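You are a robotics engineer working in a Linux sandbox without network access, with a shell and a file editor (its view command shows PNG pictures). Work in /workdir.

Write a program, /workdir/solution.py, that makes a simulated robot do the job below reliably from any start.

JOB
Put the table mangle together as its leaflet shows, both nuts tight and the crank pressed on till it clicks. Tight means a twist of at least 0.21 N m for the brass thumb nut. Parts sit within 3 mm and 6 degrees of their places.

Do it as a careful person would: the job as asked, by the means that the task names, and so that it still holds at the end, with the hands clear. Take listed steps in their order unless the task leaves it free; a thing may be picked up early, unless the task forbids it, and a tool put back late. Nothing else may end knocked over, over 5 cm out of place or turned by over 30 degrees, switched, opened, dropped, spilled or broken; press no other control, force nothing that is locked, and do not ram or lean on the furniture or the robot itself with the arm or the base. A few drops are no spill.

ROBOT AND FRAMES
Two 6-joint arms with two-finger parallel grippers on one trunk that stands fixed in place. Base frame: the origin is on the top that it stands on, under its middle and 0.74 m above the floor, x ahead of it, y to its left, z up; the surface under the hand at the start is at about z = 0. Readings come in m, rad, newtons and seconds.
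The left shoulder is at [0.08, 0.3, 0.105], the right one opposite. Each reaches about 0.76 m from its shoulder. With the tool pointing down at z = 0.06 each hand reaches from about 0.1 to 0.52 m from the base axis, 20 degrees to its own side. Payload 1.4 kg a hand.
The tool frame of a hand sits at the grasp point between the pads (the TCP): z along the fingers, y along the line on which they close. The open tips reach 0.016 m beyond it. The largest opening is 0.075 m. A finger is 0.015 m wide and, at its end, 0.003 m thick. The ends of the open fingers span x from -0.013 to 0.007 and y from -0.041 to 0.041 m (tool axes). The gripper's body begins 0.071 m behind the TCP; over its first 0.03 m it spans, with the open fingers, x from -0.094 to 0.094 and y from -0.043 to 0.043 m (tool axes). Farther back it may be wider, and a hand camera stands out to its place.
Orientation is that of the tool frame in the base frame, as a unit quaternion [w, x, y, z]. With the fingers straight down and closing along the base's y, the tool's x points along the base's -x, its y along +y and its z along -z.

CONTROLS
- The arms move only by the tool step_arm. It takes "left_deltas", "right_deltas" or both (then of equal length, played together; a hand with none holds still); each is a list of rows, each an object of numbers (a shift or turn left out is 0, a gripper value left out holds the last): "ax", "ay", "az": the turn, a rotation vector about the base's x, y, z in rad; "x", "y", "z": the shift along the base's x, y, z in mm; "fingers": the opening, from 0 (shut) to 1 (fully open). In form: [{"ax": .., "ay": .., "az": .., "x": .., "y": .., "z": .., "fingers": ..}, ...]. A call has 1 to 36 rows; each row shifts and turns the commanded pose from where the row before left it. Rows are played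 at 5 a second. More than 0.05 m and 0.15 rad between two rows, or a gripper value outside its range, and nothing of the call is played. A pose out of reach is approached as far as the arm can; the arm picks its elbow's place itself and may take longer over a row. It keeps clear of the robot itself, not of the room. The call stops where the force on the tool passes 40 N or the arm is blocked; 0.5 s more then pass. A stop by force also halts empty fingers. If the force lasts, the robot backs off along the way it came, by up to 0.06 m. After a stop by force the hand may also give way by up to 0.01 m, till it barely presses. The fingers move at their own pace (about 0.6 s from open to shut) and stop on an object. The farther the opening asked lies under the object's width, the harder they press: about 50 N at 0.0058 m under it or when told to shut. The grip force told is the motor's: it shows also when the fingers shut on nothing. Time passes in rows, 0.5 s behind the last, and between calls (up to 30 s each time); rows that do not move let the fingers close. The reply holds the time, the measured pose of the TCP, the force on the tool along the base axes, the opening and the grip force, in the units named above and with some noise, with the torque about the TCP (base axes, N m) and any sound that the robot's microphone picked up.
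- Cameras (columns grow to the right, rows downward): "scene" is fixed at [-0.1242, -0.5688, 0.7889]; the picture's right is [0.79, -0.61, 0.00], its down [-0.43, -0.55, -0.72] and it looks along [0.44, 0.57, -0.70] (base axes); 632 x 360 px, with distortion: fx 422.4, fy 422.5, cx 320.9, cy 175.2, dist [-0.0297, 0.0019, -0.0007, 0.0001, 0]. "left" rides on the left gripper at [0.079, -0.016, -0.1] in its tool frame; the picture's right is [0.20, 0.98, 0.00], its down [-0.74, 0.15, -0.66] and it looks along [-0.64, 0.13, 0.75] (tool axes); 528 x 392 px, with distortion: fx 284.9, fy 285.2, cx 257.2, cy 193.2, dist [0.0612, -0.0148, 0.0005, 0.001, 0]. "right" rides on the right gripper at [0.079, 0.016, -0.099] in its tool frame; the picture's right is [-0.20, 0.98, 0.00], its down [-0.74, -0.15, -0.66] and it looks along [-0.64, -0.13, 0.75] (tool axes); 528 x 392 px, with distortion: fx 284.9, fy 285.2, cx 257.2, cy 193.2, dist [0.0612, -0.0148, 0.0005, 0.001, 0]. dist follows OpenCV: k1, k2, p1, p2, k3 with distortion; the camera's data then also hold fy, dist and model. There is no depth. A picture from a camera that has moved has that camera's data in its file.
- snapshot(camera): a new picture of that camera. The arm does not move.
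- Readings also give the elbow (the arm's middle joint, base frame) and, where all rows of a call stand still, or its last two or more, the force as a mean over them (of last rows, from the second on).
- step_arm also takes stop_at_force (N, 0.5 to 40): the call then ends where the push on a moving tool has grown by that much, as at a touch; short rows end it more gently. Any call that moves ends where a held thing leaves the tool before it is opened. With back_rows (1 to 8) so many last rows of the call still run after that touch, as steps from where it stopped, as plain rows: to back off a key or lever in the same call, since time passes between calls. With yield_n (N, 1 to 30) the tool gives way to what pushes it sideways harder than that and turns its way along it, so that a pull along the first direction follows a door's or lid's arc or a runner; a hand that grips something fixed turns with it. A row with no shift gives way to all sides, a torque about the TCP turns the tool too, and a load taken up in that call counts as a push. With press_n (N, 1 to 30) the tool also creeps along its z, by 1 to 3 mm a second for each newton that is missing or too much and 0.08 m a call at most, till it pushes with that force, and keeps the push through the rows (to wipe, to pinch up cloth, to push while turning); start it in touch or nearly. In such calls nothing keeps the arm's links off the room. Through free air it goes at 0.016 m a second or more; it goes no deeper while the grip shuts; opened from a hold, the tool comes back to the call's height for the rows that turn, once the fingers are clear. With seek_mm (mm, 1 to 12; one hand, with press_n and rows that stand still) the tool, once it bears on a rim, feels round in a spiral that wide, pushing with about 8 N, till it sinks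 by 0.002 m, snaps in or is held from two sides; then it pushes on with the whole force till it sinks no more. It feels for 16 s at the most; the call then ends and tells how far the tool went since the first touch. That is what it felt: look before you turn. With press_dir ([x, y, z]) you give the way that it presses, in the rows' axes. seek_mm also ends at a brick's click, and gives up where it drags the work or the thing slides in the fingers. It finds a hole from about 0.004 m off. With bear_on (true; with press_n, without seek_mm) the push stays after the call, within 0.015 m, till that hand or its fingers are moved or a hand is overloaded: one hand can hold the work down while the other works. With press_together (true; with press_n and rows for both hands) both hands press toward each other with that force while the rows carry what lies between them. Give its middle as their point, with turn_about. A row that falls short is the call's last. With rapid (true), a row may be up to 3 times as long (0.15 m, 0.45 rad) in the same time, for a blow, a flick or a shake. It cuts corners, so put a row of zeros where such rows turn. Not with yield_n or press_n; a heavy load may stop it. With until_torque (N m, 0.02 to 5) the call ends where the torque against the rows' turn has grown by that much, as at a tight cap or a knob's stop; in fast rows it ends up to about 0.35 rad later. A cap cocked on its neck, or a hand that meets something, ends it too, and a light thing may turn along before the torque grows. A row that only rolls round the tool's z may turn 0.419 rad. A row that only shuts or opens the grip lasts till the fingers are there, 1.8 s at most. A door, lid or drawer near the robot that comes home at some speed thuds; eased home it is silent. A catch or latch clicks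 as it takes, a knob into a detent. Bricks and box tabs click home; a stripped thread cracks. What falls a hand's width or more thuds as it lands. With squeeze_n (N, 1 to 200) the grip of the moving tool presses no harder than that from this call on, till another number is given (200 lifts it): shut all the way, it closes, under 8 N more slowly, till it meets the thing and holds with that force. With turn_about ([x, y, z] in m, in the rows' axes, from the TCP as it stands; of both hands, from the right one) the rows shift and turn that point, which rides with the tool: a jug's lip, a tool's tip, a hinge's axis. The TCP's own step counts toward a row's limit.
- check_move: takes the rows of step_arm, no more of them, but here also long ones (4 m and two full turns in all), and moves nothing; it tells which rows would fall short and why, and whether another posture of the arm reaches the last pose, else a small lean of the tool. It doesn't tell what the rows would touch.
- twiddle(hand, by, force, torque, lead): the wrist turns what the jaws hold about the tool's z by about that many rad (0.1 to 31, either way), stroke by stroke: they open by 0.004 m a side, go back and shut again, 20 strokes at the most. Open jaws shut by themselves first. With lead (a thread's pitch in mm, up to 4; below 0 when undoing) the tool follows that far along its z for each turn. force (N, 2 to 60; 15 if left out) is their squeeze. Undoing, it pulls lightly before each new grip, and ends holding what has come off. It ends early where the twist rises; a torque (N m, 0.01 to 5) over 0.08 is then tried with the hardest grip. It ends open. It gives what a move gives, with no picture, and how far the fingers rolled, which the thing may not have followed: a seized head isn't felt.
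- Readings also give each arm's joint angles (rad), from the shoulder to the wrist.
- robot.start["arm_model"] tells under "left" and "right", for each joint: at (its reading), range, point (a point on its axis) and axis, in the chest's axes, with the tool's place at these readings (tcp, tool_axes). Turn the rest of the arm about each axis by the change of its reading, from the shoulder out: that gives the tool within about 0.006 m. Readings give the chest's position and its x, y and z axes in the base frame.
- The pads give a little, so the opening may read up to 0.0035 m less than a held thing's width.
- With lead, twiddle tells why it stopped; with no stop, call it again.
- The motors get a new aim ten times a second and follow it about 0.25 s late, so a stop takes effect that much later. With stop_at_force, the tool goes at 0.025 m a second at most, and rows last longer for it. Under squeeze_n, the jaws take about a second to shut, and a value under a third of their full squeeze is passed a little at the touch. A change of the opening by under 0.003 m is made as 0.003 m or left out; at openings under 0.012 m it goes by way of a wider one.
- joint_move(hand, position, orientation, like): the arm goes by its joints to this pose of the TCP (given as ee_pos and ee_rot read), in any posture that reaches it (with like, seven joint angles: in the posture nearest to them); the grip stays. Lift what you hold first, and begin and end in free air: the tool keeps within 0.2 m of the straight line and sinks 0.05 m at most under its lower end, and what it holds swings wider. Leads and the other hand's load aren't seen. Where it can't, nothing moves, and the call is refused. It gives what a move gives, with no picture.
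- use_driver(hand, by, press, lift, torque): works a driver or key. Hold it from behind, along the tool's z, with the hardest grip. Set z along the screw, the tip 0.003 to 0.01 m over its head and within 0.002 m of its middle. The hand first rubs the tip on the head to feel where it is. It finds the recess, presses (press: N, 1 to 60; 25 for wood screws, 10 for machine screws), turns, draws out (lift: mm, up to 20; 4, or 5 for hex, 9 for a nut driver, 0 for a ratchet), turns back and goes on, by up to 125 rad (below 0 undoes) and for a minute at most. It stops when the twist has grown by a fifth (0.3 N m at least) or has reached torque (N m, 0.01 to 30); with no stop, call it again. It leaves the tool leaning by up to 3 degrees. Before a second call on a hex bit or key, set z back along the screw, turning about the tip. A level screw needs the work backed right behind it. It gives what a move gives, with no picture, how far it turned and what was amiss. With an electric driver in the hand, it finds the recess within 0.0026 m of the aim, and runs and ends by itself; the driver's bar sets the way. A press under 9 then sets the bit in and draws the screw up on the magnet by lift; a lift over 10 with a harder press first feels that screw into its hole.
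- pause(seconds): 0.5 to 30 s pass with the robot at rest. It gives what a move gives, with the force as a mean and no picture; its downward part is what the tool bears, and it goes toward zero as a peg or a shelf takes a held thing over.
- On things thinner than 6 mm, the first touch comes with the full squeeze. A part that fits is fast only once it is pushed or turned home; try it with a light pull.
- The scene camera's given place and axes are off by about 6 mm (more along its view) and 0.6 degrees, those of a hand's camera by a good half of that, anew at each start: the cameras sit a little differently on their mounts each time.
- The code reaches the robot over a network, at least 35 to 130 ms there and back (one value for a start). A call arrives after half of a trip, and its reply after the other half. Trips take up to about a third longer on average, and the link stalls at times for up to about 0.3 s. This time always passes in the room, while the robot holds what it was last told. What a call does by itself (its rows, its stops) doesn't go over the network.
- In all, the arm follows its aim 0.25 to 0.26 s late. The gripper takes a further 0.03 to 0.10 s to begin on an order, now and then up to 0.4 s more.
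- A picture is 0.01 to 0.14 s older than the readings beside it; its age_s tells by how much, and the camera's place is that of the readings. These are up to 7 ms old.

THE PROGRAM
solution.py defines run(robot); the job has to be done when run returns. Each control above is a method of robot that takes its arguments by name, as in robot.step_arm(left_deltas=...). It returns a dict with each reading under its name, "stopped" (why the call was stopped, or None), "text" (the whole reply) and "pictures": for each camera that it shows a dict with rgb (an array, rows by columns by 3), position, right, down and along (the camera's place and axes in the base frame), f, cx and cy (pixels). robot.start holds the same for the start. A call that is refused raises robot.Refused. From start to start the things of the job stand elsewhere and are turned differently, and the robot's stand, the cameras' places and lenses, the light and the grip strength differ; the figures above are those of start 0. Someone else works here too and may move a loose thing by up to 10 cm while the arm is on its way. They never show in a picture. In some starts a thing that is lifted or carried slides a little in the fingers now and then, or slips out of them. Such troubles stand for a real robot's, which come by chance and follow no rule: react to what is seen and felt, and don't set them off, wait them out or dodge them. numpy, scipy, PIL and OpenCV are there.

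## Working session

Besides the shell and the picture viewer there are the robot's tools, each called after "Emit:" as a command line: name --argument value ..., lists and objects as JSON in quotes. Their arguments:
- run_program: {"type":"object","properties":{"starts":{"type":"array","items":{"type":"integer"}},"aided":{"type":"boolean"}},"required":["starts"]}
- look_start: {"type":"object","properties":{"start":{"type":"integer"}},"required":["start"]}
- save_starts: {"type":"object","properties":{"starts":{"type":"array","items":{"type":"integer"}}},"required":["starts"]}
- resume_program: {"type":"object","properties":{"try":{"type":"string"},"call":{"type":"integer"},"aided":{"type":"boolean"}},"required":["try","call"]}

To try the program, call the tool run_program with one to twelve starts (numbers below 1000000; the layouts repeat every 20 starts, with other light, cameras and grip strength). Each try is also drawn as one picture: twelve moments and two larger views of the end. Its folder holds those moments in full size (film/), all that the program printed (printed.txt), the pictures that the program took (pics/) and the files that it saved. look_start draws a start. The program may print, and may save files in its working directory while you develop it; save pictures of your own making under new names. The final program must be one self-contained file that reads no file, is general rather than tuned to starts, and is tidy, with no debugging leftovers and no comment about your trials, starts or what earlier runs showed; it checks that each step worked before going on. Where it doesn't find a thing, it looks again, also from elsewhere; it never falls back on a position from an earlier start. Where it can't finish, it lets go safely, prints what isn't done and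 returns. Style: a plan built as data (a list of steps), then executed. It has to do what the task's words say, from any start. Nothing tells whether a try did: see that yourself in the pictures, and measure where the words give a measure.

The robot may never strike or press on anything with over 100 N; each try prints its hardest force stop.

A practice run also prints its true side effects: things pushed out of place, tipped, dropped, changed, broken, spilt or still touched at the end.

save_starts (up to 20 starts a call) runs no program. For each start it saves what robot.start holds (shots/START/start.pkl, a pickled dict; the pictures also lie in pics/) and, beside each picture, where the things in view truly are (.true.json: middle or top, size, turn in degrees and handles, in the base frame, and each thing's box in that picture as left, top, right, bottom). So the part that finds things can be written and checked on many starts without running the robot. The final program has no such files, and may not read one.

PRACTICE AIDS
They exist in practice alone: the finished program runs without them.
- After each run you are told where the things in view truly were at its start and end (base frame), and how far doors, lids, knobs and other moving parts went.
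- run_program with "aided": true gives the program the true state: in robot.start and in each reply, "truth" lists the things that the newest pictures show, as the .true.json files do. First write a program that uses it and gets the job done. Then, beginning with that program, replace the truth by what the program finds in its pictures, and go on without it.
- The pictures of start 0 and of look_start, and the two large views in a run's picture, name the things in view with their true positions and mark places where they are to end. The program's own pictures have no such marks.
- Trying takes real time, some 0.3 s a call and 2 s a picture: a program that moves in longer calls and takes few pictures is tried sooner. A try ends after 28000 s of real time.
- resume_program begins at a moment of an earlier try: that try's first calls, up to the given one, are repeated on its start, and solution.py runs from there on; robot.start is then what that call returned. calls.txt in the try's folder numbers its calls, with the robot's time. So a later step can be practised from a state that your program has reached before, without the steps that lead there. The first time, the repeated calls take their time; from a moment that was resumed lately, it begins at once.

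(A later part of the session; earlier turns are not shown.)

View /tmp/ends034.png

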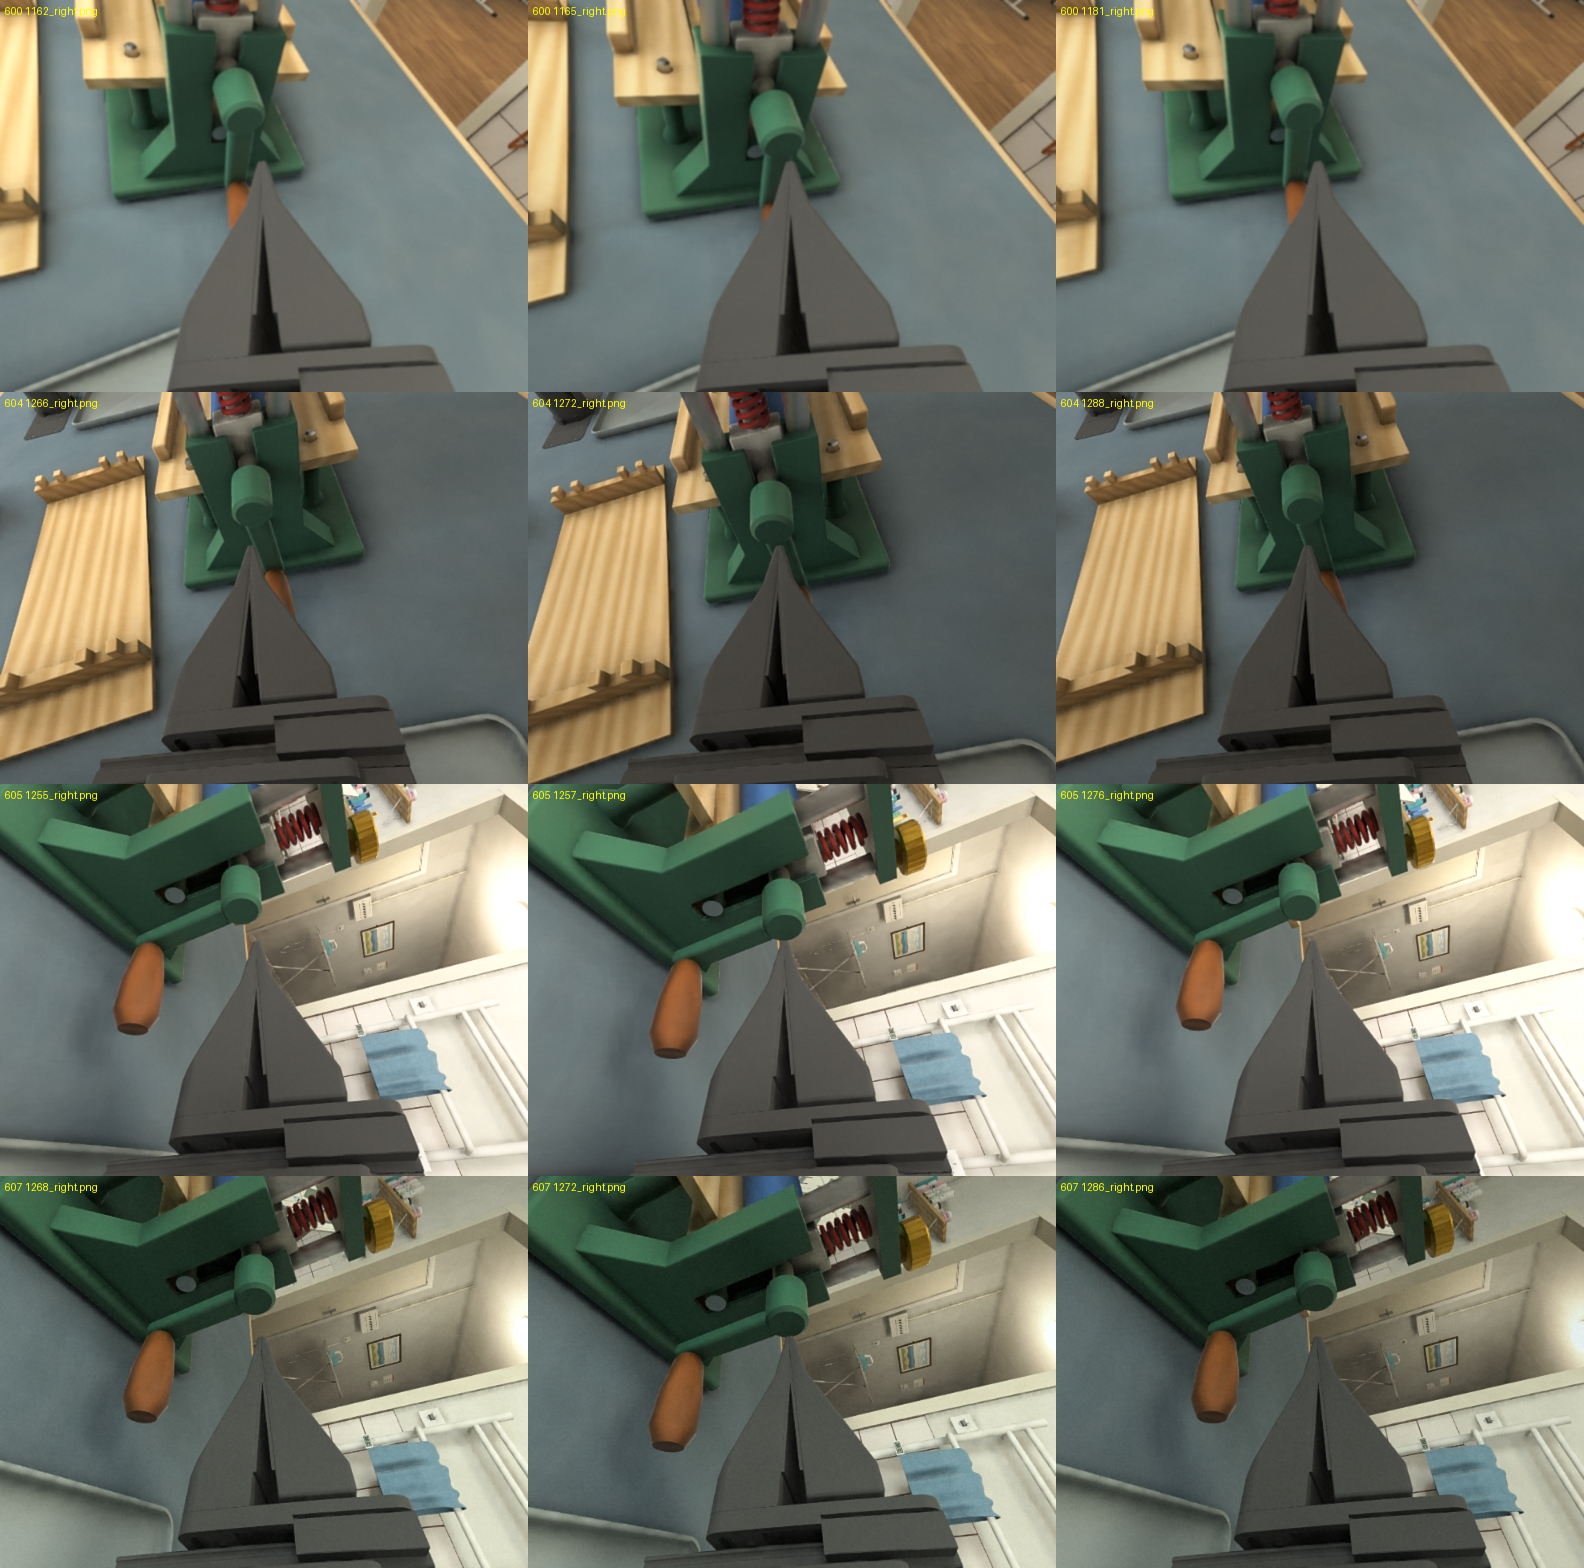

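Emit:
run_program --starts '[612,613,614,615,616,617,618,619,722,725,728,731]' --aided false

```text
start 612: the program ran to its end; ended at 2111 s after 1239 calls; force stops 0; side effects: none; picture: runs/035_start612/film.png
truly, at the start (base frame, m): mangle frame middle [0.45, 0.03, 0.091], turned -91.0 degrees; bronze bearing middle [0.262, -0.356, 0.016], turned -136.0 degrees; pressure block middle [0.317, -0.284, 0.023], turned -88.0 degrees; coil spring middle [0.371, -0.282, 0.017], turned -88.0 degrees; bronze bearing middle [0.119, -0.427, 0.012], turned -4.0 degrees; pressure block middle [0.32, -0.356, 0.023], turned -88.0 degrees; coil spring middle [0.374, -0.354, 0.017], turned -88.0 degrees; wooden roller middle [0.228, 0.005, 0.032], turned 3.0 degrees; rubber roller middle [0.304, -0.002, 0.032], turned 3.0 degrees; feed board middle [0.316, 0.325, 0.015], turned -2.0 degrees; feed board middle [0.313, 0.245, 0.015], turned -2.0 degrees; top beam middle [0.32, 0.417, 0.02], turned -2.0 degrees; brass thumb nut middle [0.423, -0.28, 0.012], turned -88.0 degrees; brass thumb nut middle [0.426, -0.352, 0.012], turned -88.0 degrees; mangle crank middle [0.493, -0.313, 0.015], turned 1.0 degrees; small parts tray middle [0.383, -0.318, 0.006], turned -88.0 degrees
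truly, at the end (base frame, m): mangle frame middle [0.45, 0.03, 0.091], turned -91.0 degrees; pressure block middle [0.449, -0.093, 0.121], turned -91.0 degrees; bronze bearing middle [0.452, 0.154, 0.046], turned -90.0 degrees; pressure block middle [0.451, 0.154, 0.121], turned 89.0 degrees; coil spring middle [0.449, 0.155, 0.14], turned 13.0 degrees; wooden roller middle [0.45, 0.032, 0.058], turned -1.0 degrees; rubber roller middle [0.451, 0.021, 0.102], turned -1.0 degrees; feed board middle [0.502, 0.03, 0.077], turned 89.0 degrees; feed board middle [0.398, 0.031, 0.077], turned -91.0 degrees; top beam middle [0.449, 0.03, 0.171], turned -91.0 degrees; brass thumb nut middle [0.472, -0.094, 0.173], turned -83.0 degrees; brass thumb nut middle [0.429, 0.154, 0.173], turned -8.0 degrees; mangle crank middle [0.451, -0.152, 0.071], turned 0.0 degrees
A nut is down and has stood a twist of 0.32 N m.
A nut is down and has stood a twist of 0.40 N m.
fit the crank: there is something under the crank
The mangle is put together.

start 613: the program ran to its end; ended at 2265 s after 1246 calls; force stops 0; side effects: none; picture: runs/035_start613/film.png
truly, at the start (base frame, m): mangle frame middle [0.45, -0.048, 0.091], turned -97.0 degrees; bronze bearing middle [0.235, -0.357, 0.016], turned 83.0 degrees; pressure block middle [0.285, -0.336, 0.023], turned -90.0 degrees; coil spring middle [0.339, -0.336, 0.017], turned -90.0 degrees; bronze bearing middle [0.12, -0.473, 0.012], turned -102.0 degrees; pressure block middle [0.285, -0.408, 0.023], turned -90.0 degrees; coil spring middle [0.339, -0.408, 0.017], turned -90.0 degrees; wooden roller middle [0.219, -0.086, 0.032], turned 5.0 degrees; rubber roller middle [0.296, -0.09, 0.032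], turned 5.0 degrees; feed board middle [0.327, 0.297, 0.015], turned -6.0 degrees; feed board middle [0.319, 0.218, 0.015], turned -6.0 degrees; top beam middle [0.336, 0.389, 0.02], turned -6.0 degrees; brass thumb nut middle [0.391, -0.336, 0.012], turned -90.0 degrees; brass thumb nut middle [0.391, -0.408, 0.012], turned -90.0 degrees; mangle crank middle [0.459, -0.372, 0.015], turned -1.0 degrees; long parts tray middle [0.328, 0.307, 0.006], turned -96.0 degrees
truly, at the end (base frame, m): mangle frame middle [0.45, -0.048, 0.091], turned -97.0 degrees; bronze bearing middle [0.464, 0.076, 0.046], turned 84.0 degrees; pressure block middle [0.464, 0.076, 0.121], turned 83.0 degrees; coil spring middle [0.461, 0.076, 0.14], turned 75.0 degrees; wooden roller middle [0.45, -0.046, 0.058], turned -6.0 degrees; rubber roller middle [0.45, -0.057, 0.102], turned -6.0 degrees; feed board middle [0.502, -0.054, 0.077], turned 84.0 degrees; feed board middle [0.398, -0.042, 0.077], turned -96.0 degrees; top beam middle [0.45, -0.048, 0.171], turned -97.0 degrees; brass thumb nut middle [0.459, -0.174, 0.173], turned -80.0 degrees; brass thumb nut middle [0.442, 0.078, 0.173], turned -45.0 degrees; mangle crank middle [0.433, -0.229, 0.071], turned -6.0 degrees
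fit the left spring: there is something under the spring
fit the left spring: there is something under the spring
fit the left spring: stopped in row 4 (right hand): the held thing left the tool; the commanded pose is now the measured one
A nut is down and has stood a twist of 0.27 N m.
A nut is down and has stood a twist of 0.41 N m.
The mangle is put together.

start 614: the program ran to its end; ended at 2652 s after 1687 calls; force stops 0; side effects: none; picture: runs/035_start614/film.png
truly, at the start (base frame, m): mangle frame middle [0.433, 0.121, 0.091], turned -89.0 degrees; bronze bearing middle [0.154, -0.305, 0.012], turned 151.0 degrees; pressure block middle [0.318, -0.187, 0.023], turned -91.0 degrees; coil spring middle [0.372, -0.188, 0.017], turned -91.0 degrees; bronze bearing middle [0.258, -0.258, 0.016], turned -91.0 degrees; pressure block middle [0.316, -0.259, 0.023], turned -91.0 degrees; coil spring middle [0.37, -0.26, 0.017], turned -91.0 degrees; wooden roller middle [0.224, 0.07, 0.032], turned 0.0 degrees; rubber roller middle [0.3, 0.058, 0.032], turned 0.0 degrees; feed board middle [0.333, 0.447, 0.015], turned 3.0 degrees; feed board middle [0.337, 0.367, 0.015], turned 3.0 degrees; top beam middle [0.329, 0.539, 0.02], turned 3.0 degrees; brass thumb nut middle [0.423, -0.19, 0.012], turned -91.0 degrees; brass thumb nut middle [0.422, -0.262, 0.012], turned -91.0 degrees; mangle crank middle [0.491, -0.227, 0.015], turned -2.0 degrees; small parts tray middle [0.381, -0.225, 0.006], turned -91.0 degrees
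truly, at the end (base frame, m): mangle frame middle [0.433, 0.121, 0.091], turned -89.0 degrees; bronze bearing middle [0.432, 0.246, 0.046], turned -89.0 degrees; pressure block middle [0.432, 0.246, 0.121], turned 91.0 degrees; coil spring middle [0.432, 0.246, 0.141], turned -48.0 degrees; wooden roller middle [0.432, 0.121, 0.058], turned 1.0 degrees; rubber roller middle [0.434, 0.112, 0.102], turned -179.0 degrees; feed board middle [0.485, 0.122, 0.077], turned 91.0 degrees; feed board middle [0.381, 0.121, 0.077], turned -89.0 degrees; top beam middle [0.432, 0.122, 0.171], turned -90.0 degrees; brass thumb nut middle [0.457, -0.003, 0.173], turned -103.0 degrees; brass thumb nut middle [0.409, 0.245, 0.173], turned -102.0 degrees; mangle crank middle [0.438, -0.061, 0.071], turned 1.0 degrees
fit the left spring: the spring does not go in
fit the left spring: the spring does not go in
fit the left spring: the spring does not go in
A nut is down and has stood a twist of 0.33 N m.
A nut is down and has stood a twist of 0.45 N m.
fit the rear feed board: stopped in row 5 (left hand): the held thing left the tool; the commanded pose is now the measured one
The mangle is put together.

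start 615: the program ran to its end; ended at 2218 s after 1288 calls; force stops 0; side effects: none; picture: runs/035_start615/film.png
truly, at the start (base frame, m): mangle frame middle [0.45, 0.12, 0.091], turned -97.0 degrees; bronze bearing middle [0.148, -0.294, 0.012], turned -33.0 degrees; pressure block middle [0.331, -0.193, 0.023], turned -78.0 degrees; coil spring middle [0.384, -0.182, 0.017], turned -78.0 degrees; bronze bearing middle [0.207, -0.362, 0.012], turned -97.0 degrees; pressure block middle [0.347, -0.264, 0.023], turned -78.0 degrees; coil spring middle [0.399, -0.252, 0.017], turned -78.0 degrees; wooden roller middle [0.211, 0.09, 0.032], turned -3.0 degrees; rubber roller middle [0.286, 0.074, 0.032], turned -3.0 degrees; feed board middle [0.352, 0.428, 0.015], turned -1.0 degrees; feed board middle [0.35, 0.348, 0.015], turned -1.0 degrees; top beam middle [0.353, 0.52, 0.02], turned -1.0 degrees; brass thumb nut middle [0.435, -0.171, 0.012], turned -78.0 degrees; brass thumb nut middle [0.45, -0.241, 0.012], turned -78.0 degrees; mangle crank middle [0.509, -0.191, 0.015], turned 11.0 degrees; small parts tray middle [0.402, -0.215, 0.006], turned -78.0 degrees
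truly, at the end (base frame, m): mangle frame middle [0.45, 0.12, 0.091], turned -97.0 degrees; bronze bearing middle [0.464, 0.243, 0.046], turned 83.0 degrees; pressure block middle [0.463, 0.244, 0.121], turned 83.0 degrees; coil spring middle [0.461, 0.244, 0.14], turned -26.0 degrees; wooden roller middle [0.449, 0.122, 0.058], turned -7.0 degrees; rubber roller middle [0.449, 0.111, 0.102], turned -7.0 degrees; feed board middle [0.501, 0.114, 0.077], turned 84.0 degrees; feed board middle [0.398, 0.126, 0.077], turned -96.0 degrees; top beam middle [0.449, 0.12, 0.171], turned 83.0 degrees; brass thumb nut middle [0.458, -0.006, 0.173], turned -80.0 degrees; brass thumb nut middle [0.441, 0.245, 0.173], turned 14.0 degrees; mangle crank middle [0.432, -0.062, 0.071], turned -6.0 degrees
A nut is down and has stood a twist of 0.27 N m.
A nut is down and has stood a twist of 0.32 N m.
The mangle is put together.

start 616: the program ran to its end; ended at 2090 s after 753 calls; force stops 0; side effects: none; picture: runs/035_start616/film.png
truly, at the start (base frame, m): mangle frame middle [0.453, 0.054, 0.091], turned -82.0 degrees; bronze bearing middle [0.254, -0.359, 0.016], turned -172.0 degrees; pressure block middle [0.295, -0.248, 0.023], turned -82.0 degrees; coil spring middle [0.349, -0.241, 0.017], turned -82.0 degrees; bronze bearing middle [0.235, -0.294, 0.016], turned 108.0 degrees; pressure block middle [0.305, -0.32, 0.023], turned -82.0 degrees; coil spring middle [0.358, -0.312, 0.017], turned -82.0 degrees; wooden roller middle [0.23, 0.05, 0.032], turned 0.0 degrees; rubber roller middle [0.306, 0.038, 0.032], turned 0.0 degrees; feed board middle [0.343, 0.388, 0.015], turned 7.0 degrees; feed board middle [0.353, 0.309,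 0.015], turned 7.0 degrees; top beam middle [0.331, 0.479, 0.02], turned 7.0 degrees; brass thumb nut middle [0.4, -0.234, 0.012], turned -82.0 degrees; brass thumb nut middle [0.41, -0.305, 0.012], turned -82.0 degrees; mangle crank middle [0.473, -0.26, 0.015], turned 7.0 degrees; small parts tray middle [0.364, -0.276, 0.006], turned -82.0 degrees
truly, at the end (base frame, m): mangle frame middle [0.453, 0.054, 0.091], turned -82.0 degrees; bronze bearing middle [0.437, 0.177, 0.048], turned -82.0 degrees; pressure block middle [0.297, -0.245, 0.023], turned -83.0 degrees; pressure block middle [0.306, -0.317, 0.023], turned -83.0 degrees; coil spring middle [0.359, -0.31, 0.017], turned -83.0 degrees; wooden roller middle [0.23, 0.05, 0.032], turned 0.0 degrees; rubber roller middle [0.306, 0.038, 0.032], turned 0.0 degrees; feed board middle [0.343, 0.388, 0.015], turned 7.0 degrees; feed board middle [0.353, 0.309, 0.015], turned 7.0 degrees; top beam middle [0.331, 0.479, 0.02], turned 7.0 degrees
fit the left bearing: stopped in row 9 (left hand): the held thing left the tool; the commanded pose is now the measured one
fit the left bearing: the bearing does not sit in its place
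fit the left bearing: the bearing is not to be found
fit the left bearing: the bearing is not to be found
fit the left bearing: the bearing is not to be found
fit the left bearing: the bearing is not to be found
fit the left bearing: the bearing is not to be found
fit the left bearing: the bearing is not to be found
fit the left bearing: the bearing is not to be found
fit the left bearing: the bearing is not to be found
fit the left bearing: the bearing is not to be found
fit the left bearing: the bearing is not to be found
fit the left bearing: the bearing is not to be found
fit the left bearing: the bearing is not to be found
Not done: fit the left bearing; fit the wooden roller; fit the rubber roller; fit the right pressure block; fit the left pressure block; fit the right spring; fit the left spring; fit the top beam; fit the right nut; fit the left nut; tighten the right nut; tighten the left nut; fit the front feed board; fit the rear feed board; fit the crank; press the crank on

start 617: the program ran to its end; ended at 1972 s after 1178 calls; force stops 0; side effects: none; picture: runs/035_start617/film.png
truly, at the start (base frame, m): mangle frame middle [0.453, -0.023, 0.091], turned -95.0 degrees; bronze bearing middle [0.129, -0.425, 0.012], turned -10.0 degrees; pressure block middle [0.308, -0.285, 0.023], turned -97.0 degrees; coil spring middle [0.361, -0.291, 0.017], turned -97.0 degrees; bronze bearing middle [0.26, -0.297, 0.016], turned -173.0 degrees; pressure block middle [0.299, -0.356, 0.023], turned -97.0 degrees; coil spring middle [0.353, -0.363, 0.017], turned -97.0 degrees; wooden roller middle [0.215, 0.019, 0.032], turned -1.0 degrees; rubber roller middle [0.291, 0.006, 0.032], turned -1.0 degrees; feed board middle [0.364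, 0.329, 0.015], turned -1.0 degrees; feed board middle [0.363, 0.249, 0.015], turned -1.0 degrees; top beam middle [0.366, 0.421, 0.02], turned -1.0 degrees; brass thumb nut middle [0.413, -0.297, 0.012], turned -97.0 degrees; brass thumb nut middle [0.405, -0.369, 0.012], turned -97.0 degrees; mangle crank middle [0.477, -0.341, 0.015], turned -8.0 degrees; small parts tray middle [0.367, -0.328, 0.006], turned -97.0 degrees
truly, at the end (base frame, m): mangle frame middle [0.453, -0.023, 0.091], turned -95.0 degrees; bronze bearing middle [0.464, 0.101, 0.046], turned 85.0 degrees; pressure block middle [0.44, -0.146, 0.121], turned -95.0 degrees; coil spring middle [0.438, -0.145, 0.14], turned -98.0 degrees; pressure block middle [0.464, 0.101, 0.121], turned -95.0 degrees; coil spring middle [0.464, 0.101, 0.141], turned -69.0 degrees; wooden roller middle [0.452, -0.022, 0.058], turned -5.0 degrees; rubber roller middle [0.452, -0.032, 0.102], turned -5.0 degrees; feed board middle [0.504, -0.028, 0.077], turned 85.0 degrees; feed board middle [0.4, -0.017, 0.077], turned -95.0 degrees; top beam middle [0.452, -0.022, 0.171], turned -96.0 degrees; brass thumb nut middle [0.463, -0.148, 0.173], turned -89.0 degrees; brass thumb nut middle [0.442, 0.103, 0.173], turned -65.0 degrees; mangle crank middle [0.438, -0.204, 0.071], turned -5.0 degrees
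fit the left bearing: the bearing is not where it was
A nut is down and has stood a twist of 0.44 N m.
A nut is down and has stood a twist of 0.25 N m.
The mangle is put together.

start 618: the program ran to its end; ended at 2071 s after 1179 calls; force stops 0; side effects: none; picture: runs/035_start618/film.png
truly, at the start (base frame, m): mangle frame middle [0.392, -0.015, 0.091], turned -87.0 degrees; bronze bearing middle [0.204, -0.362, 0.016], turned -90.0 degrees; pressure block middle [0.262, -0.362, 0.023], turned -90.0 degrees; coil spring middle [0.316, -0.362, 0.017], turned -90.0 degrees; bronze bearing middle [0.102, -0.426, 0.012], turned -4.0 degrees; pressure block middle [0.262, -0.434, 0.023], turned -90.0 degrees; coil spring middle [0.316, -0.434, 0.017], turned -90.0 degrees; wooden roller middle [0.166, -0.025, 0.032], turned -2.0 degrees; rubber roller middle [0.241, -0.039, 0.032], turned -2.0 degrees; feed board middle [0.276, 0.314, 0.015], turned -4.0 degrees; feed board middle [0.294, 0.233, 0.015], turned 0.0 degrees; top beam middle [0.295, 0.405, 0.02], turned 0.0 degrees; brass thumb nut middle [0.368, -0.362, 0.012], turned -90.0 degrees; brass thumb nut middle [0.368, -0.434, 0.012], turned -90.0 degrees; mangle crank middle [0.436, -0.397, 0.015], turned -1.0 degrees; long parts tray middle [0.295, 0.323, 0.006], turned -90.0 degrees
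truly, at the end (base frame, m): mangle frame middle [0.392, -0.015, 0.091], turned -87.0 degrees; pressure block middle [0.398, -0.138, 0.12], turned -87.0 degrees; coil spring middle [0.396, -0.139, 0.14], turned -60.0 degrees; bronze bearing middle [0.384, 0.109, 0.046], turned 93.0 degrees; pressure block middle [0.384, 0.109, 0.121], turned -87.0 degrees; coil spring middle [0.384, 0.109, 0.141], turned 23.0 degrees; wooden roller middle [0.391, -0.014, 0.058], turned 3.0 degrees; rubber roller middle [0.393, -0.024, 0.102], turned 3.0 degrees; feed board middle [0.443, -0.012, 0.077], turned 94.0 degrees; feed board middle [0.34, -0.019, 0.077], turned -86.0 degrees; top beam middle [0.392, -0.014, 0.171], turned -87.0 degrees; brass thumb nut middle [0.421, -0.138, 0.173], turned -69.0 degrees; mangle crank middle [0.404, -0.197, 0.071], turned 4.0 degrees
fit the left bearing: the fingers do not get round the bearing
fit the left bearing: the fingers do not get round the bearing
A nut is down and has stood a twist of 0.34 N m.
A nut is down and has stood a twist of 0.28 N m.
The mangle is put together.

start 619: the program ran to its end; ended at 2095 s after 1213 calls; force stops 0; side effects: none; picture: runs/035_start619/film.png
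truly, at the start (base frame, m): mangle frame middle [0.452, 0.024, 0.091], turned -96.0 degrees; bronze bearing middle [0.154, -0.452, 0.012], turned -11.0 degrees; pressure block middle [0.303, -0.279, 0.023], turned -97.0 degrees; coil spring middle [0.356, -0.286, 0.017], turned -97.0 degrees; bronze bearing middle [0.254, -0.461, 0.012], turned 5.0 degrees; pressure block middle [0.294, -0.351, 0.023], turned -97.0 degrees; coil spring middle [0.347, -0.358, 0.017], turned -97.0 degrees; wooden roller middle [0.227, 0.01, 0.032], turned 2.0 degrees; rubber roller middle [0.304, 0.001, 0.032], turned 2.0 degrees; feed board middle [0.359, 0.335, 0.015], turned 4.0 degrees; feed board middle [0.331, 0.264, 0.015], turned 7.0 degrees; top beam middle [0.352, 0.426, 0.02], turned 4.0 degrees; brass thumb nut middle [0.408, -0.293, 0.012], turned -97.0 degrees; brass thumb nut middle [0.399, -0.364, 0.012], turned -97.0 degrees; mangle crank middle [0.471, -0.337, 0.015], turned -8.0 degrees; long parts tray middle [0.359, 0.345, 0.006], turned -86.0 degrees
truly, at the end (base frame, m): mangle frame middle [0.452, 0.024, 0.091], turned -96.0 degrees; bronze bearing middle [0.466, 0.148, 0.046], turned -96.0 degrees; pressure block middle [0.438, -0.099, 0.12], turned -96.0 degrees; coil spring middle [0.436, -0.098, 0.14], turned -98.0 degrees; pressure block middle [0.466, 0.148, 0.121], turned 84.0 degrees; coil spring middle [0.463, 0.148, 0.14], turned -3.0 degrees; wooden roller middle [0.452, 0.026, 0.058], turned -6.0 degrees; rubber roller middle [0.452, 0.015, 0.102], turned -6.0 degrees; feed board middle [0.504, 0.018, 0.077], turned 84.0 degrees; feed board middle [0.401, 0.03, 0.077], turned -96.0 degrees; top beam middle [0.452, 0.025, 0.171], turned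 -97.0 degrees; brass thumb nut middle [0.461, -0.102, 0.173], turned -98.0 degrees; brass thumb nut middle [0.444, 0.15, 0.173], turned -19.0 degrees; mangle crank middle [0.435, -0.157, 0.071], turned -6.0 degrees
A nut is down and has stood a twist of 0.26 N m.
A nut is down and has stood a twist of 0.29 N m.
The mangle is put together.

start 722: the program ran to its end; ended at 1985 s after 1115 calls; force stops 0; side effects: none; picture: runs/035_start722/film.png
truly, at the start (base frame, m): mangle frame middle [0.434, 0.007, 0.091], turned -91.0 degrees; bronze bearing middle [0.238, -0.443, 0.012], turned 8.0 degrees; pressure block middle [0.319, -0.255, 0.023], turned -94.0 degrees; coil spring middle [0.373, -0.259, 0.017], turned -94.0 degrees; bronze bearing middle [0.256, -0.323, 0.016], turned -94.0 degrees; pressure block middle [0.314, -0.327, 0.023], turned -94.0 degrees; coil spring middle [0.368, -0.33, 0.017], turned -94.0 degrees; wooden roller middle [0.214, -0.017, 0.032], turned 6.0 degrees; rubber roller middle [0.291, -0.02, 0.032], turned 6.0 degrees; feed board middle [0.317, 0.31, 0.015], turned 5.0 degrees; feed board middle [0.325, 0.23, 0.015], turned 5.0 degrees; top beam middle [0.309, 0.401, 0.02], turned 5.0 degrees; brass thumb nut middle [0.425, -0.262, 0.012], turned -94.0 degrees; brass thumb nut middle [0.42, -0.334, 0.012], turned -94.0 degrees; mangle crank middle [0.49, -0.302, 0.015], turned -5.0 degrees; small parts tray middle [0.381, -0.295, 0.006], turned -94.0 degrees
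truly, at the end (base frame, m): mangle frame middle [0.432, 0.007, 0.091], turned -91.0 degrees; bronze bearing middle [0.435, 0.132, 0.046], turned -91.0 degrees; pressure block middle [0.43, -0.116, 0.121], turned -91.0 degrees; coil spring middle [0.429, -0.116, 0.14], turned -95.0 degrees; pressure block middle [0.434, 0.132, 0.121], turned 89.0 degrees; coil spring middle [0.432, 0.132, 0.14], turned -10.0 degrees; wooden roller middle [0.432, 0.009, 0.058], turned -1.0 degrees; rubber roller middle [0.433, -0.002, 0.102], turned -1.0 degrees; feed board middle [0.484, 0.006, 0.077], turned 89.0 degrees; feed board middle [0.381, 0.009, 0.077], turned -91.0 degrees; top beam middle [0.432, 0.008, 0.171], turned -91.0 degrees; brass thumb nut middle [0.453, -0.117, 0.173], turned -97.0 degrees; brass thumb nut middle [0.412, 0.131, 0.173], turned -54.0 degrees; mangle crank middle [0.432, -0.175, 0.071], turned -1.0 degrees
fit the left bearing: stopped in row 8 (right hand): the held thing left the tool; the commanded pose is now the measured one
A nut is down and has stood a twist of 0.41 N m.
A nut is down and has stood a twist of 0.46 N m.
The mangle is put together.

start 725: the program ran to its end; ended at 2023 s after 1202 calls; force stops 0; side effects: none; picture: runs/035_start725/film.png
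truly, at the start (base frame, m): mangle frame middle [0.446, 0.106, 0.091], turned -89.0 degrees; bronze bearing middle [0.265, -0.242, 0.016], turned 8.0 degrees; pressure block middle [0.325, -0.209, 0.023], turned -91.0 degrees; coil spring middle [0.379, -0.209, 0.017], turned -91.0 degrees; bronze bearing middle [0.161, -0.303, 0.012], turned 120.0 degrees; pressure block middle [0.324, -0.281, 0.023], turned -91.0 degrees; coil spring middle [0.378, -0.281, 0.017], turned -91.0 degrees; wooden roller middle [0.232, 0.049, 0.032], turned 0.0 degrees; rubber roller middle [0.308, 0.038, 0.032], turned 0.0 degrees; feed board middle [0.319, 0.417, 0.015], turned -3.0 degrees; feed board middle [0.315, 0.337, 0.015], turned -3.0 degrees; top beam middle [0.323, 0.509, 0.02], turned -3.0 degrees; brass thumb nut middle [0.431, -0.21, 0.012], turned -91.0 degrees; brass thumb nut middle [0.43, -0.282, 0.012], turned -91.0 degrees; mangle crank middle [0.499, -0.246, 0.015], turned -2.0 degrees; small parts tray middle [0.389, -0.245, 0.006], turned -91.0 degrees
truly, at the end (base frame, m): mangle frame middle [0.446, 0.106, 0.091], turned -89.0 degrees; pressure block middle [0.448, -0.018, 0.121], turned -89.0 degrees; bronze bearing middle [0.444, 0.23, 0.046], turned -89.0 degrees; pressure block middle [0.444, 0.23, 0.121], turned 91.0 degrees; coil spring middle [0.442, 0.229, 0.14], turned 8.0 degrees; wooden roller middle [0.446, 0.107, 0.058], turned 1.0 degrees; rubber roller middle [0.447, 0.097, 0.102], turned 1.0 degrees; feed board middle [0.498, 0.106, 0.077], turned 91.0 degrees; feed board middle [0.394, 0.104, 0.077], turned -89.0 degrees; top beam middle [0.447, 0.107, 0.171], turned -89.0 degrees; brass thumb nut middle [0.471, -0.018, 0.173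], turned -91.0 degrees; brass thumb nut middle [0.422, 0.229, 0.173], turned -27.0 degrees; mangle crank middle [0.453, -0.077, 0.071], turned 1.0 degrees
fit the right bearing: the bearing is not where it was
A nut is down and has stood a twist of 0.29 N m.
A nut is down and has stood a twist of 0.42 N m.
The mangle is put together.

start 728: the program ran to its end; ended at 1935 s after 1240 calls; force stops 0; side effects: none; picture: runs/035_start728/film.png
truly, at the start (base frame, m): mangle frame middle [0.391, 0.123, 0.091], turned -87.0 degrees; bronze bearing middle [0.204, -0.167, 0.016], turned -72.0 degrees; pressure block middle [0.252, -0.203, 0.023], turned -92.0 degrees; coil spring middle [0.306, -0.205, 0.017], turned -92.0 degrees; bronze bearing middle [0.204, -0.293, 0.016], turned 142.0 degrees; pressure block middle [0.249, -0.275, 0.023], turned -92.0 degrees; coil spring middle [0.303, -0.277, 0.017], turned -92.0 degrees; wooden roller middle [0.178, 0.058, 0.032], turned 1.0 degrees; rubber roller middle [0.254, 0.049, 0.032], turned 1.0 degrees; feed board middle [0.291, 0.449, 0.015], turned -4.0 degrees; feed board middle [0.285, 0.369, 0.015], turned -4.0 degrees; top beam middle [0.297, 0.54, 0.02], turned -4.0 degrees; brass thumb nut middle [0.358, -0.207, 0.012], turned -92.0 degrees; brass thumb nut middle [0.355, -0.279, 0.012], turned -92.0 degrees; mangle crank middle [0.424, -0.245, 0.015], turned -3.0 degrees; small parts tray middle [0.315, -0.241, 0.006], turned -92.0 degrees
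truly, at the end (base frame, m): mangle frame middle [0.391, 0.123, 0.091], turned -87.0 degrees; bronze bearing middle [0.385, 0.248, 0.046], turned -87.0 degrees; pressure block middle [0.385, 0.248, 0.121], turned 93.0 degrees; coil spring middle [0.384, 0.247, 0.141], turned -19.0 degrees; wooden roller middle [0.391, 0.124, 0.058], turned 3.0 degrees; rubber roller middle [0.393, 0.114, 0.102], turned 3.0 degrees; feed board middle [0.443, 0.126, 0.077], turned 93.0 degrees; feed board middle [0.339, 0.121, 0.077], turned -87.0 degrees; top beam middle [0.391, 0.124, 0.171], turned -87.0 degrees
fit the right spring: the spring does not go in
A nut is down and has stood a twist of 0.33 N m.
A nut is down and has stood a twist of 0.30 N m.
The mangle is put together.

start 731: the program ran to its end; ended at 2106 s after 1203 calls; force stops 0; side effects: none; picture: runs/035_start731/film.png
truly, at the start (base frame, m): mangle frame middle [0.445, 0.11, 0.091], turned -87.0 degrees; bronze bearing middle [0.246, -0.16, 0.016], turned 85.0 degrees; pressure block middle [0.306, -0.19, 0.023], turned -93.0 degrees; coil spring middle [0.36, -0.192, 0.017], turned -93.0 degrees; bronze bearing middle [0.156, -0.339, 0.012], turned -38.0 degrees; pressure block middle [0.303, -0.262, 0.023], turned -93.0 degrees; coil spring middle [0.357, -0.264, 0.017], turned -93.0 degrees; wooden roller middle [0.219, 0.052, 0.032], turned 1.0 degrees; rubber roller middle [0.295, 0.042, 0.032], turned 1.0 degrees; feed board middle [0.315, 0.424, 0.015], turned 11.0 degrees; feed board middle [0.329, 0.345, 0.015], turned 11.0 degrees; top beam middle [0.298, 0.514, 0.02], turned 11.0 degrees; brass thumb nut middle [0.412, -0.194, 0.012], turned -93.0 degrees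; brass thumb nut middle [0.409, -0.266, 0.012], turned -93.0 degrees; mangle crank middle [0.479, -0.233, 0.015], turned -4.0 degrees; small parts tray middle [0.369, -0.229, 0.006], turned -93.0 degrees
truly, at the end (base frame, m): mangle frame middle [0.445, 0.11, 0.091], turned -87.0 degrees; pressure block middle [0.45, -0.014, 0.12], turned -87.0 degrees; bronze bearing middle [0.439, 0.234, 0.046], turned 93.0 degrees; pressure block middle [0.438, 0.234, 0.121], turned 93.0 degrees; coil spring middle [0.436, 0.234, 0.14], turned -24.0 degrees; wooden roller middle [0.444, 0.11, 0.058], turned 3.0 degrees; rubber roller middle [0.446, 0.101, 0.102], turned 3.0 degrees; feed board middle [0.497, 0.112, 0.077], turned 93.0 degrees; feed board middle [0.392, 0.107, 0.077], turned -87.0 degrees; top beam middle [0.445, 0.111, 0.171], turned -87.0 degrees; brass thumb nut middle [0.473, -0.013, 0.173], turned -97.0 degrees; brass thumb nut middle [0.416, 0.233, 0.173], turned -6.0 degrees; mangle crank middle [0.454, -0.072, 0.071], turned -178.0 degrees
fit the left spring: the spring is not where it was
fit the left nut: there is something under the nut
A nut is down and has stood a twist of 0.48 N m.
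A nut is down and has stood a twist of 0.32 N m.
The mangle is put together.
```

```bash
cd /workdir && cmp solution.py dev/final_034.py && echo same && ls src dev | head -120 && wc -l src/* && ls runs/035_start616/pics | grep png | sort -n | tr '\n' ' '
```

```text
same
dev:
ba0.py
bench.py
bev.py
bset.py
cams004.pkl
ck.py
cm.py
cm2.py
col.py
drop.py
e1.py
e2.py
e3.py
e4.py
e5.py
ev.py
ev2.py
ev3.py
f2.py
f3.py
f4.py
f5.py
f6.py
fake.py
feas.py
final.py
final_034.py
fing.py
fr.pkl
fr.py
frfit.py
g1.py
gm.py
harness.py
hp.py
kc.pkl
kc.py
kc2.py
kin0.py
lay.py
lg.sh
lib.py
lint.py
lm.py
m.py
main.py
mk.sh
models.py
mont.py
onrest.py
ov0.py
parts.py
res1.py
rp.py
sf.py
sol_024.py
sol_025.py
sol_026.py
sol_027.py
sol_028.py
src_025b
src_026
src_027
src_033
src_034
ss.py
stf.py
sub.py
tr.sh
tri.py
truth.py
vl.py
x1.py
x2.py
x3.py
x4.py
x5.py
x6.py
x7.py
x8.py
xlib.py

src:
10_geometry.py
20_models.py
30_vision.py
35_table.py
40_arm.py
50_belief.py
60_planning.py
65_grasping.py
70_robot.py
75_finding.py
80_handling.py
85_fastening.py
90_plan.py
   302 src/10_geometry.py
    92 src/20_models.py
   264 src/30_vision.py
    57 src/35_table.py
   117 src/40_arm.py
   234 src/50_belief.py
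   175 src/60_planning.py
   302 src/65_grasping.py
   240 src/70_robot.py
   436 src/75_finding.py
   473 src/80_handling.py
   164 src/85_fastening.py
    67 src/90_plan.py
  2923 total
000_left.png 000_right.png 000_scene.png 004_left.png 006_left.png 008_left.png 012_right.png 014_right.png 016_right.png 017_scene.png 021_left.png 027_right.png 029_right.png 034_left.png 036_left.png 040_left.png 042_left.png 045_left.png 050_right.png 052_right.png 055_right.png 057_right.png 060_right.png 064_left.png 067_left.png 070_left.png 074_right.png 077_right.png 079_right.png 083_right.png 085_right.png 087_right.png 091_right.png 094_right.png 102_right.png 106_right.png 108_right.png 110_right.png 117_right.png 119_right.png 121_right.png 125_right.png 126_left.png 128_right.png 129_left.png 136_right.png 137_left.png 141_right.png 142_left.png 147_right.png 149_right.png 153_right.png 155_right.png 157_right.png 162_right.png 165_right.png 171_right.png 177_left.png 179_left.png 181_left.png 197_right.png 200_right.png 203_right.png 206_right.png 209_right.png 211_right.png 213_right.png 216_right.png 221_right.png 223_right.png 225_right.png 229_right.png 232_right.png 239_right.png 242_right.png 244_right.png 247_right.png 250_right.png 252_right.png 254_right.png 256_right.png 260_right.png 262_right.png 264_right.png 270_right.png 272_right.png 279_right.png 282_right.png 284_right.png 286_right.png 290_right.png 292_right.png 295_right.png 299_right.png 300_left.png 302_right.png 303_left.png 311_right.png 312_left.png 315_right.png 316_left.png 320_left.png 324_right.png 329_left.png 331_left.png 334_left.png 336_left.png 339_left.png 343_right.png 347_left.png 349_left.png 351_left.png 354_left.png 360_right.png 363_left.png 366_right.png 368_right.png 372_left.png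 374_left.png 377_right.png 380_left.png 382_left.png 386_right.png 389_left.png 392_right.png 395_right.png 398_right.png 401_right.png 403_right.png 406_left.png 408_left.png 411_left.png 416_right.png 418_right.png 421_right.png 424_left.png 427_right.png 430_left.png 432_left.png 437_right.png 439_right.png 441_right.png 444_left.png 447_right.png 451_left.png 454_left.png 458_right.png 460_right.png 463_left.png 465_left.png 468_left.png 471_right.png 474_left.png 476_left.png 479_right.png 483_left.png 487_right.png 490_left.png 492_left.png 494_left.png 496_left.png 498_left.png 501_left.png 506_right.png 509_right.png 512_left.png 514_left.png 516_left.png 520_right.png 524_left.png 528_right.png 531_right.png 533_right.png 536_left.png 538_left.png 540_left.png 542_left.png 544_left.png 548_right.png 551_left.png 554_right.png 556_right.png 558_right.png 561_right.png 564_left.png 566_left.png 568_left.png 570_left.png 573_left.png 576_right.png 578_right.png 581_left.png 583_left.png 585_left.png 590_right.png 593_right.png 598_left.png 600_left.png 602_left.png 604_left.png 606_left.png 608_left.png 611_right.png 614_left.png 617_right.png 620_right.png 624_left.png 629_right.png 631_right.png 633_right.png 636_left.png 639_left.png 641_left.png 643_left.png 645_left.png 649_right.png 651_right.png 654_left.png 657_left.png 660_right.png 663_left.png 665_left.png 668_right.png 670_right.png 672_right.png 675_left.png 680_right.png 682_right.png 685_left.png 688_right.png 691_left.png 693_left.png 696_left.png 698_left.png 700_left.png 703_right.png 707_right.png 709_right.png 714_left.png 718_right.png 720_right.png 724_left.png 726_left.png 728_left.png 731_right.png 735_left.png 738_left.png 740_left.png 743_left.png 745_left.png 748_right.png 751_left.png 754_right.png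 758_left.png 761_right.png 764_left.png 769_right.png 773_left.png 776_right.png 779_right.png 782_left.png 785_right.png 788_right.png 791_left.png 793_left.png 795_left.png 797_left.png 799_left.png 801_left.png 805_right.png 808_right.png 810_right.png 813_right.png 816_left.png 
```

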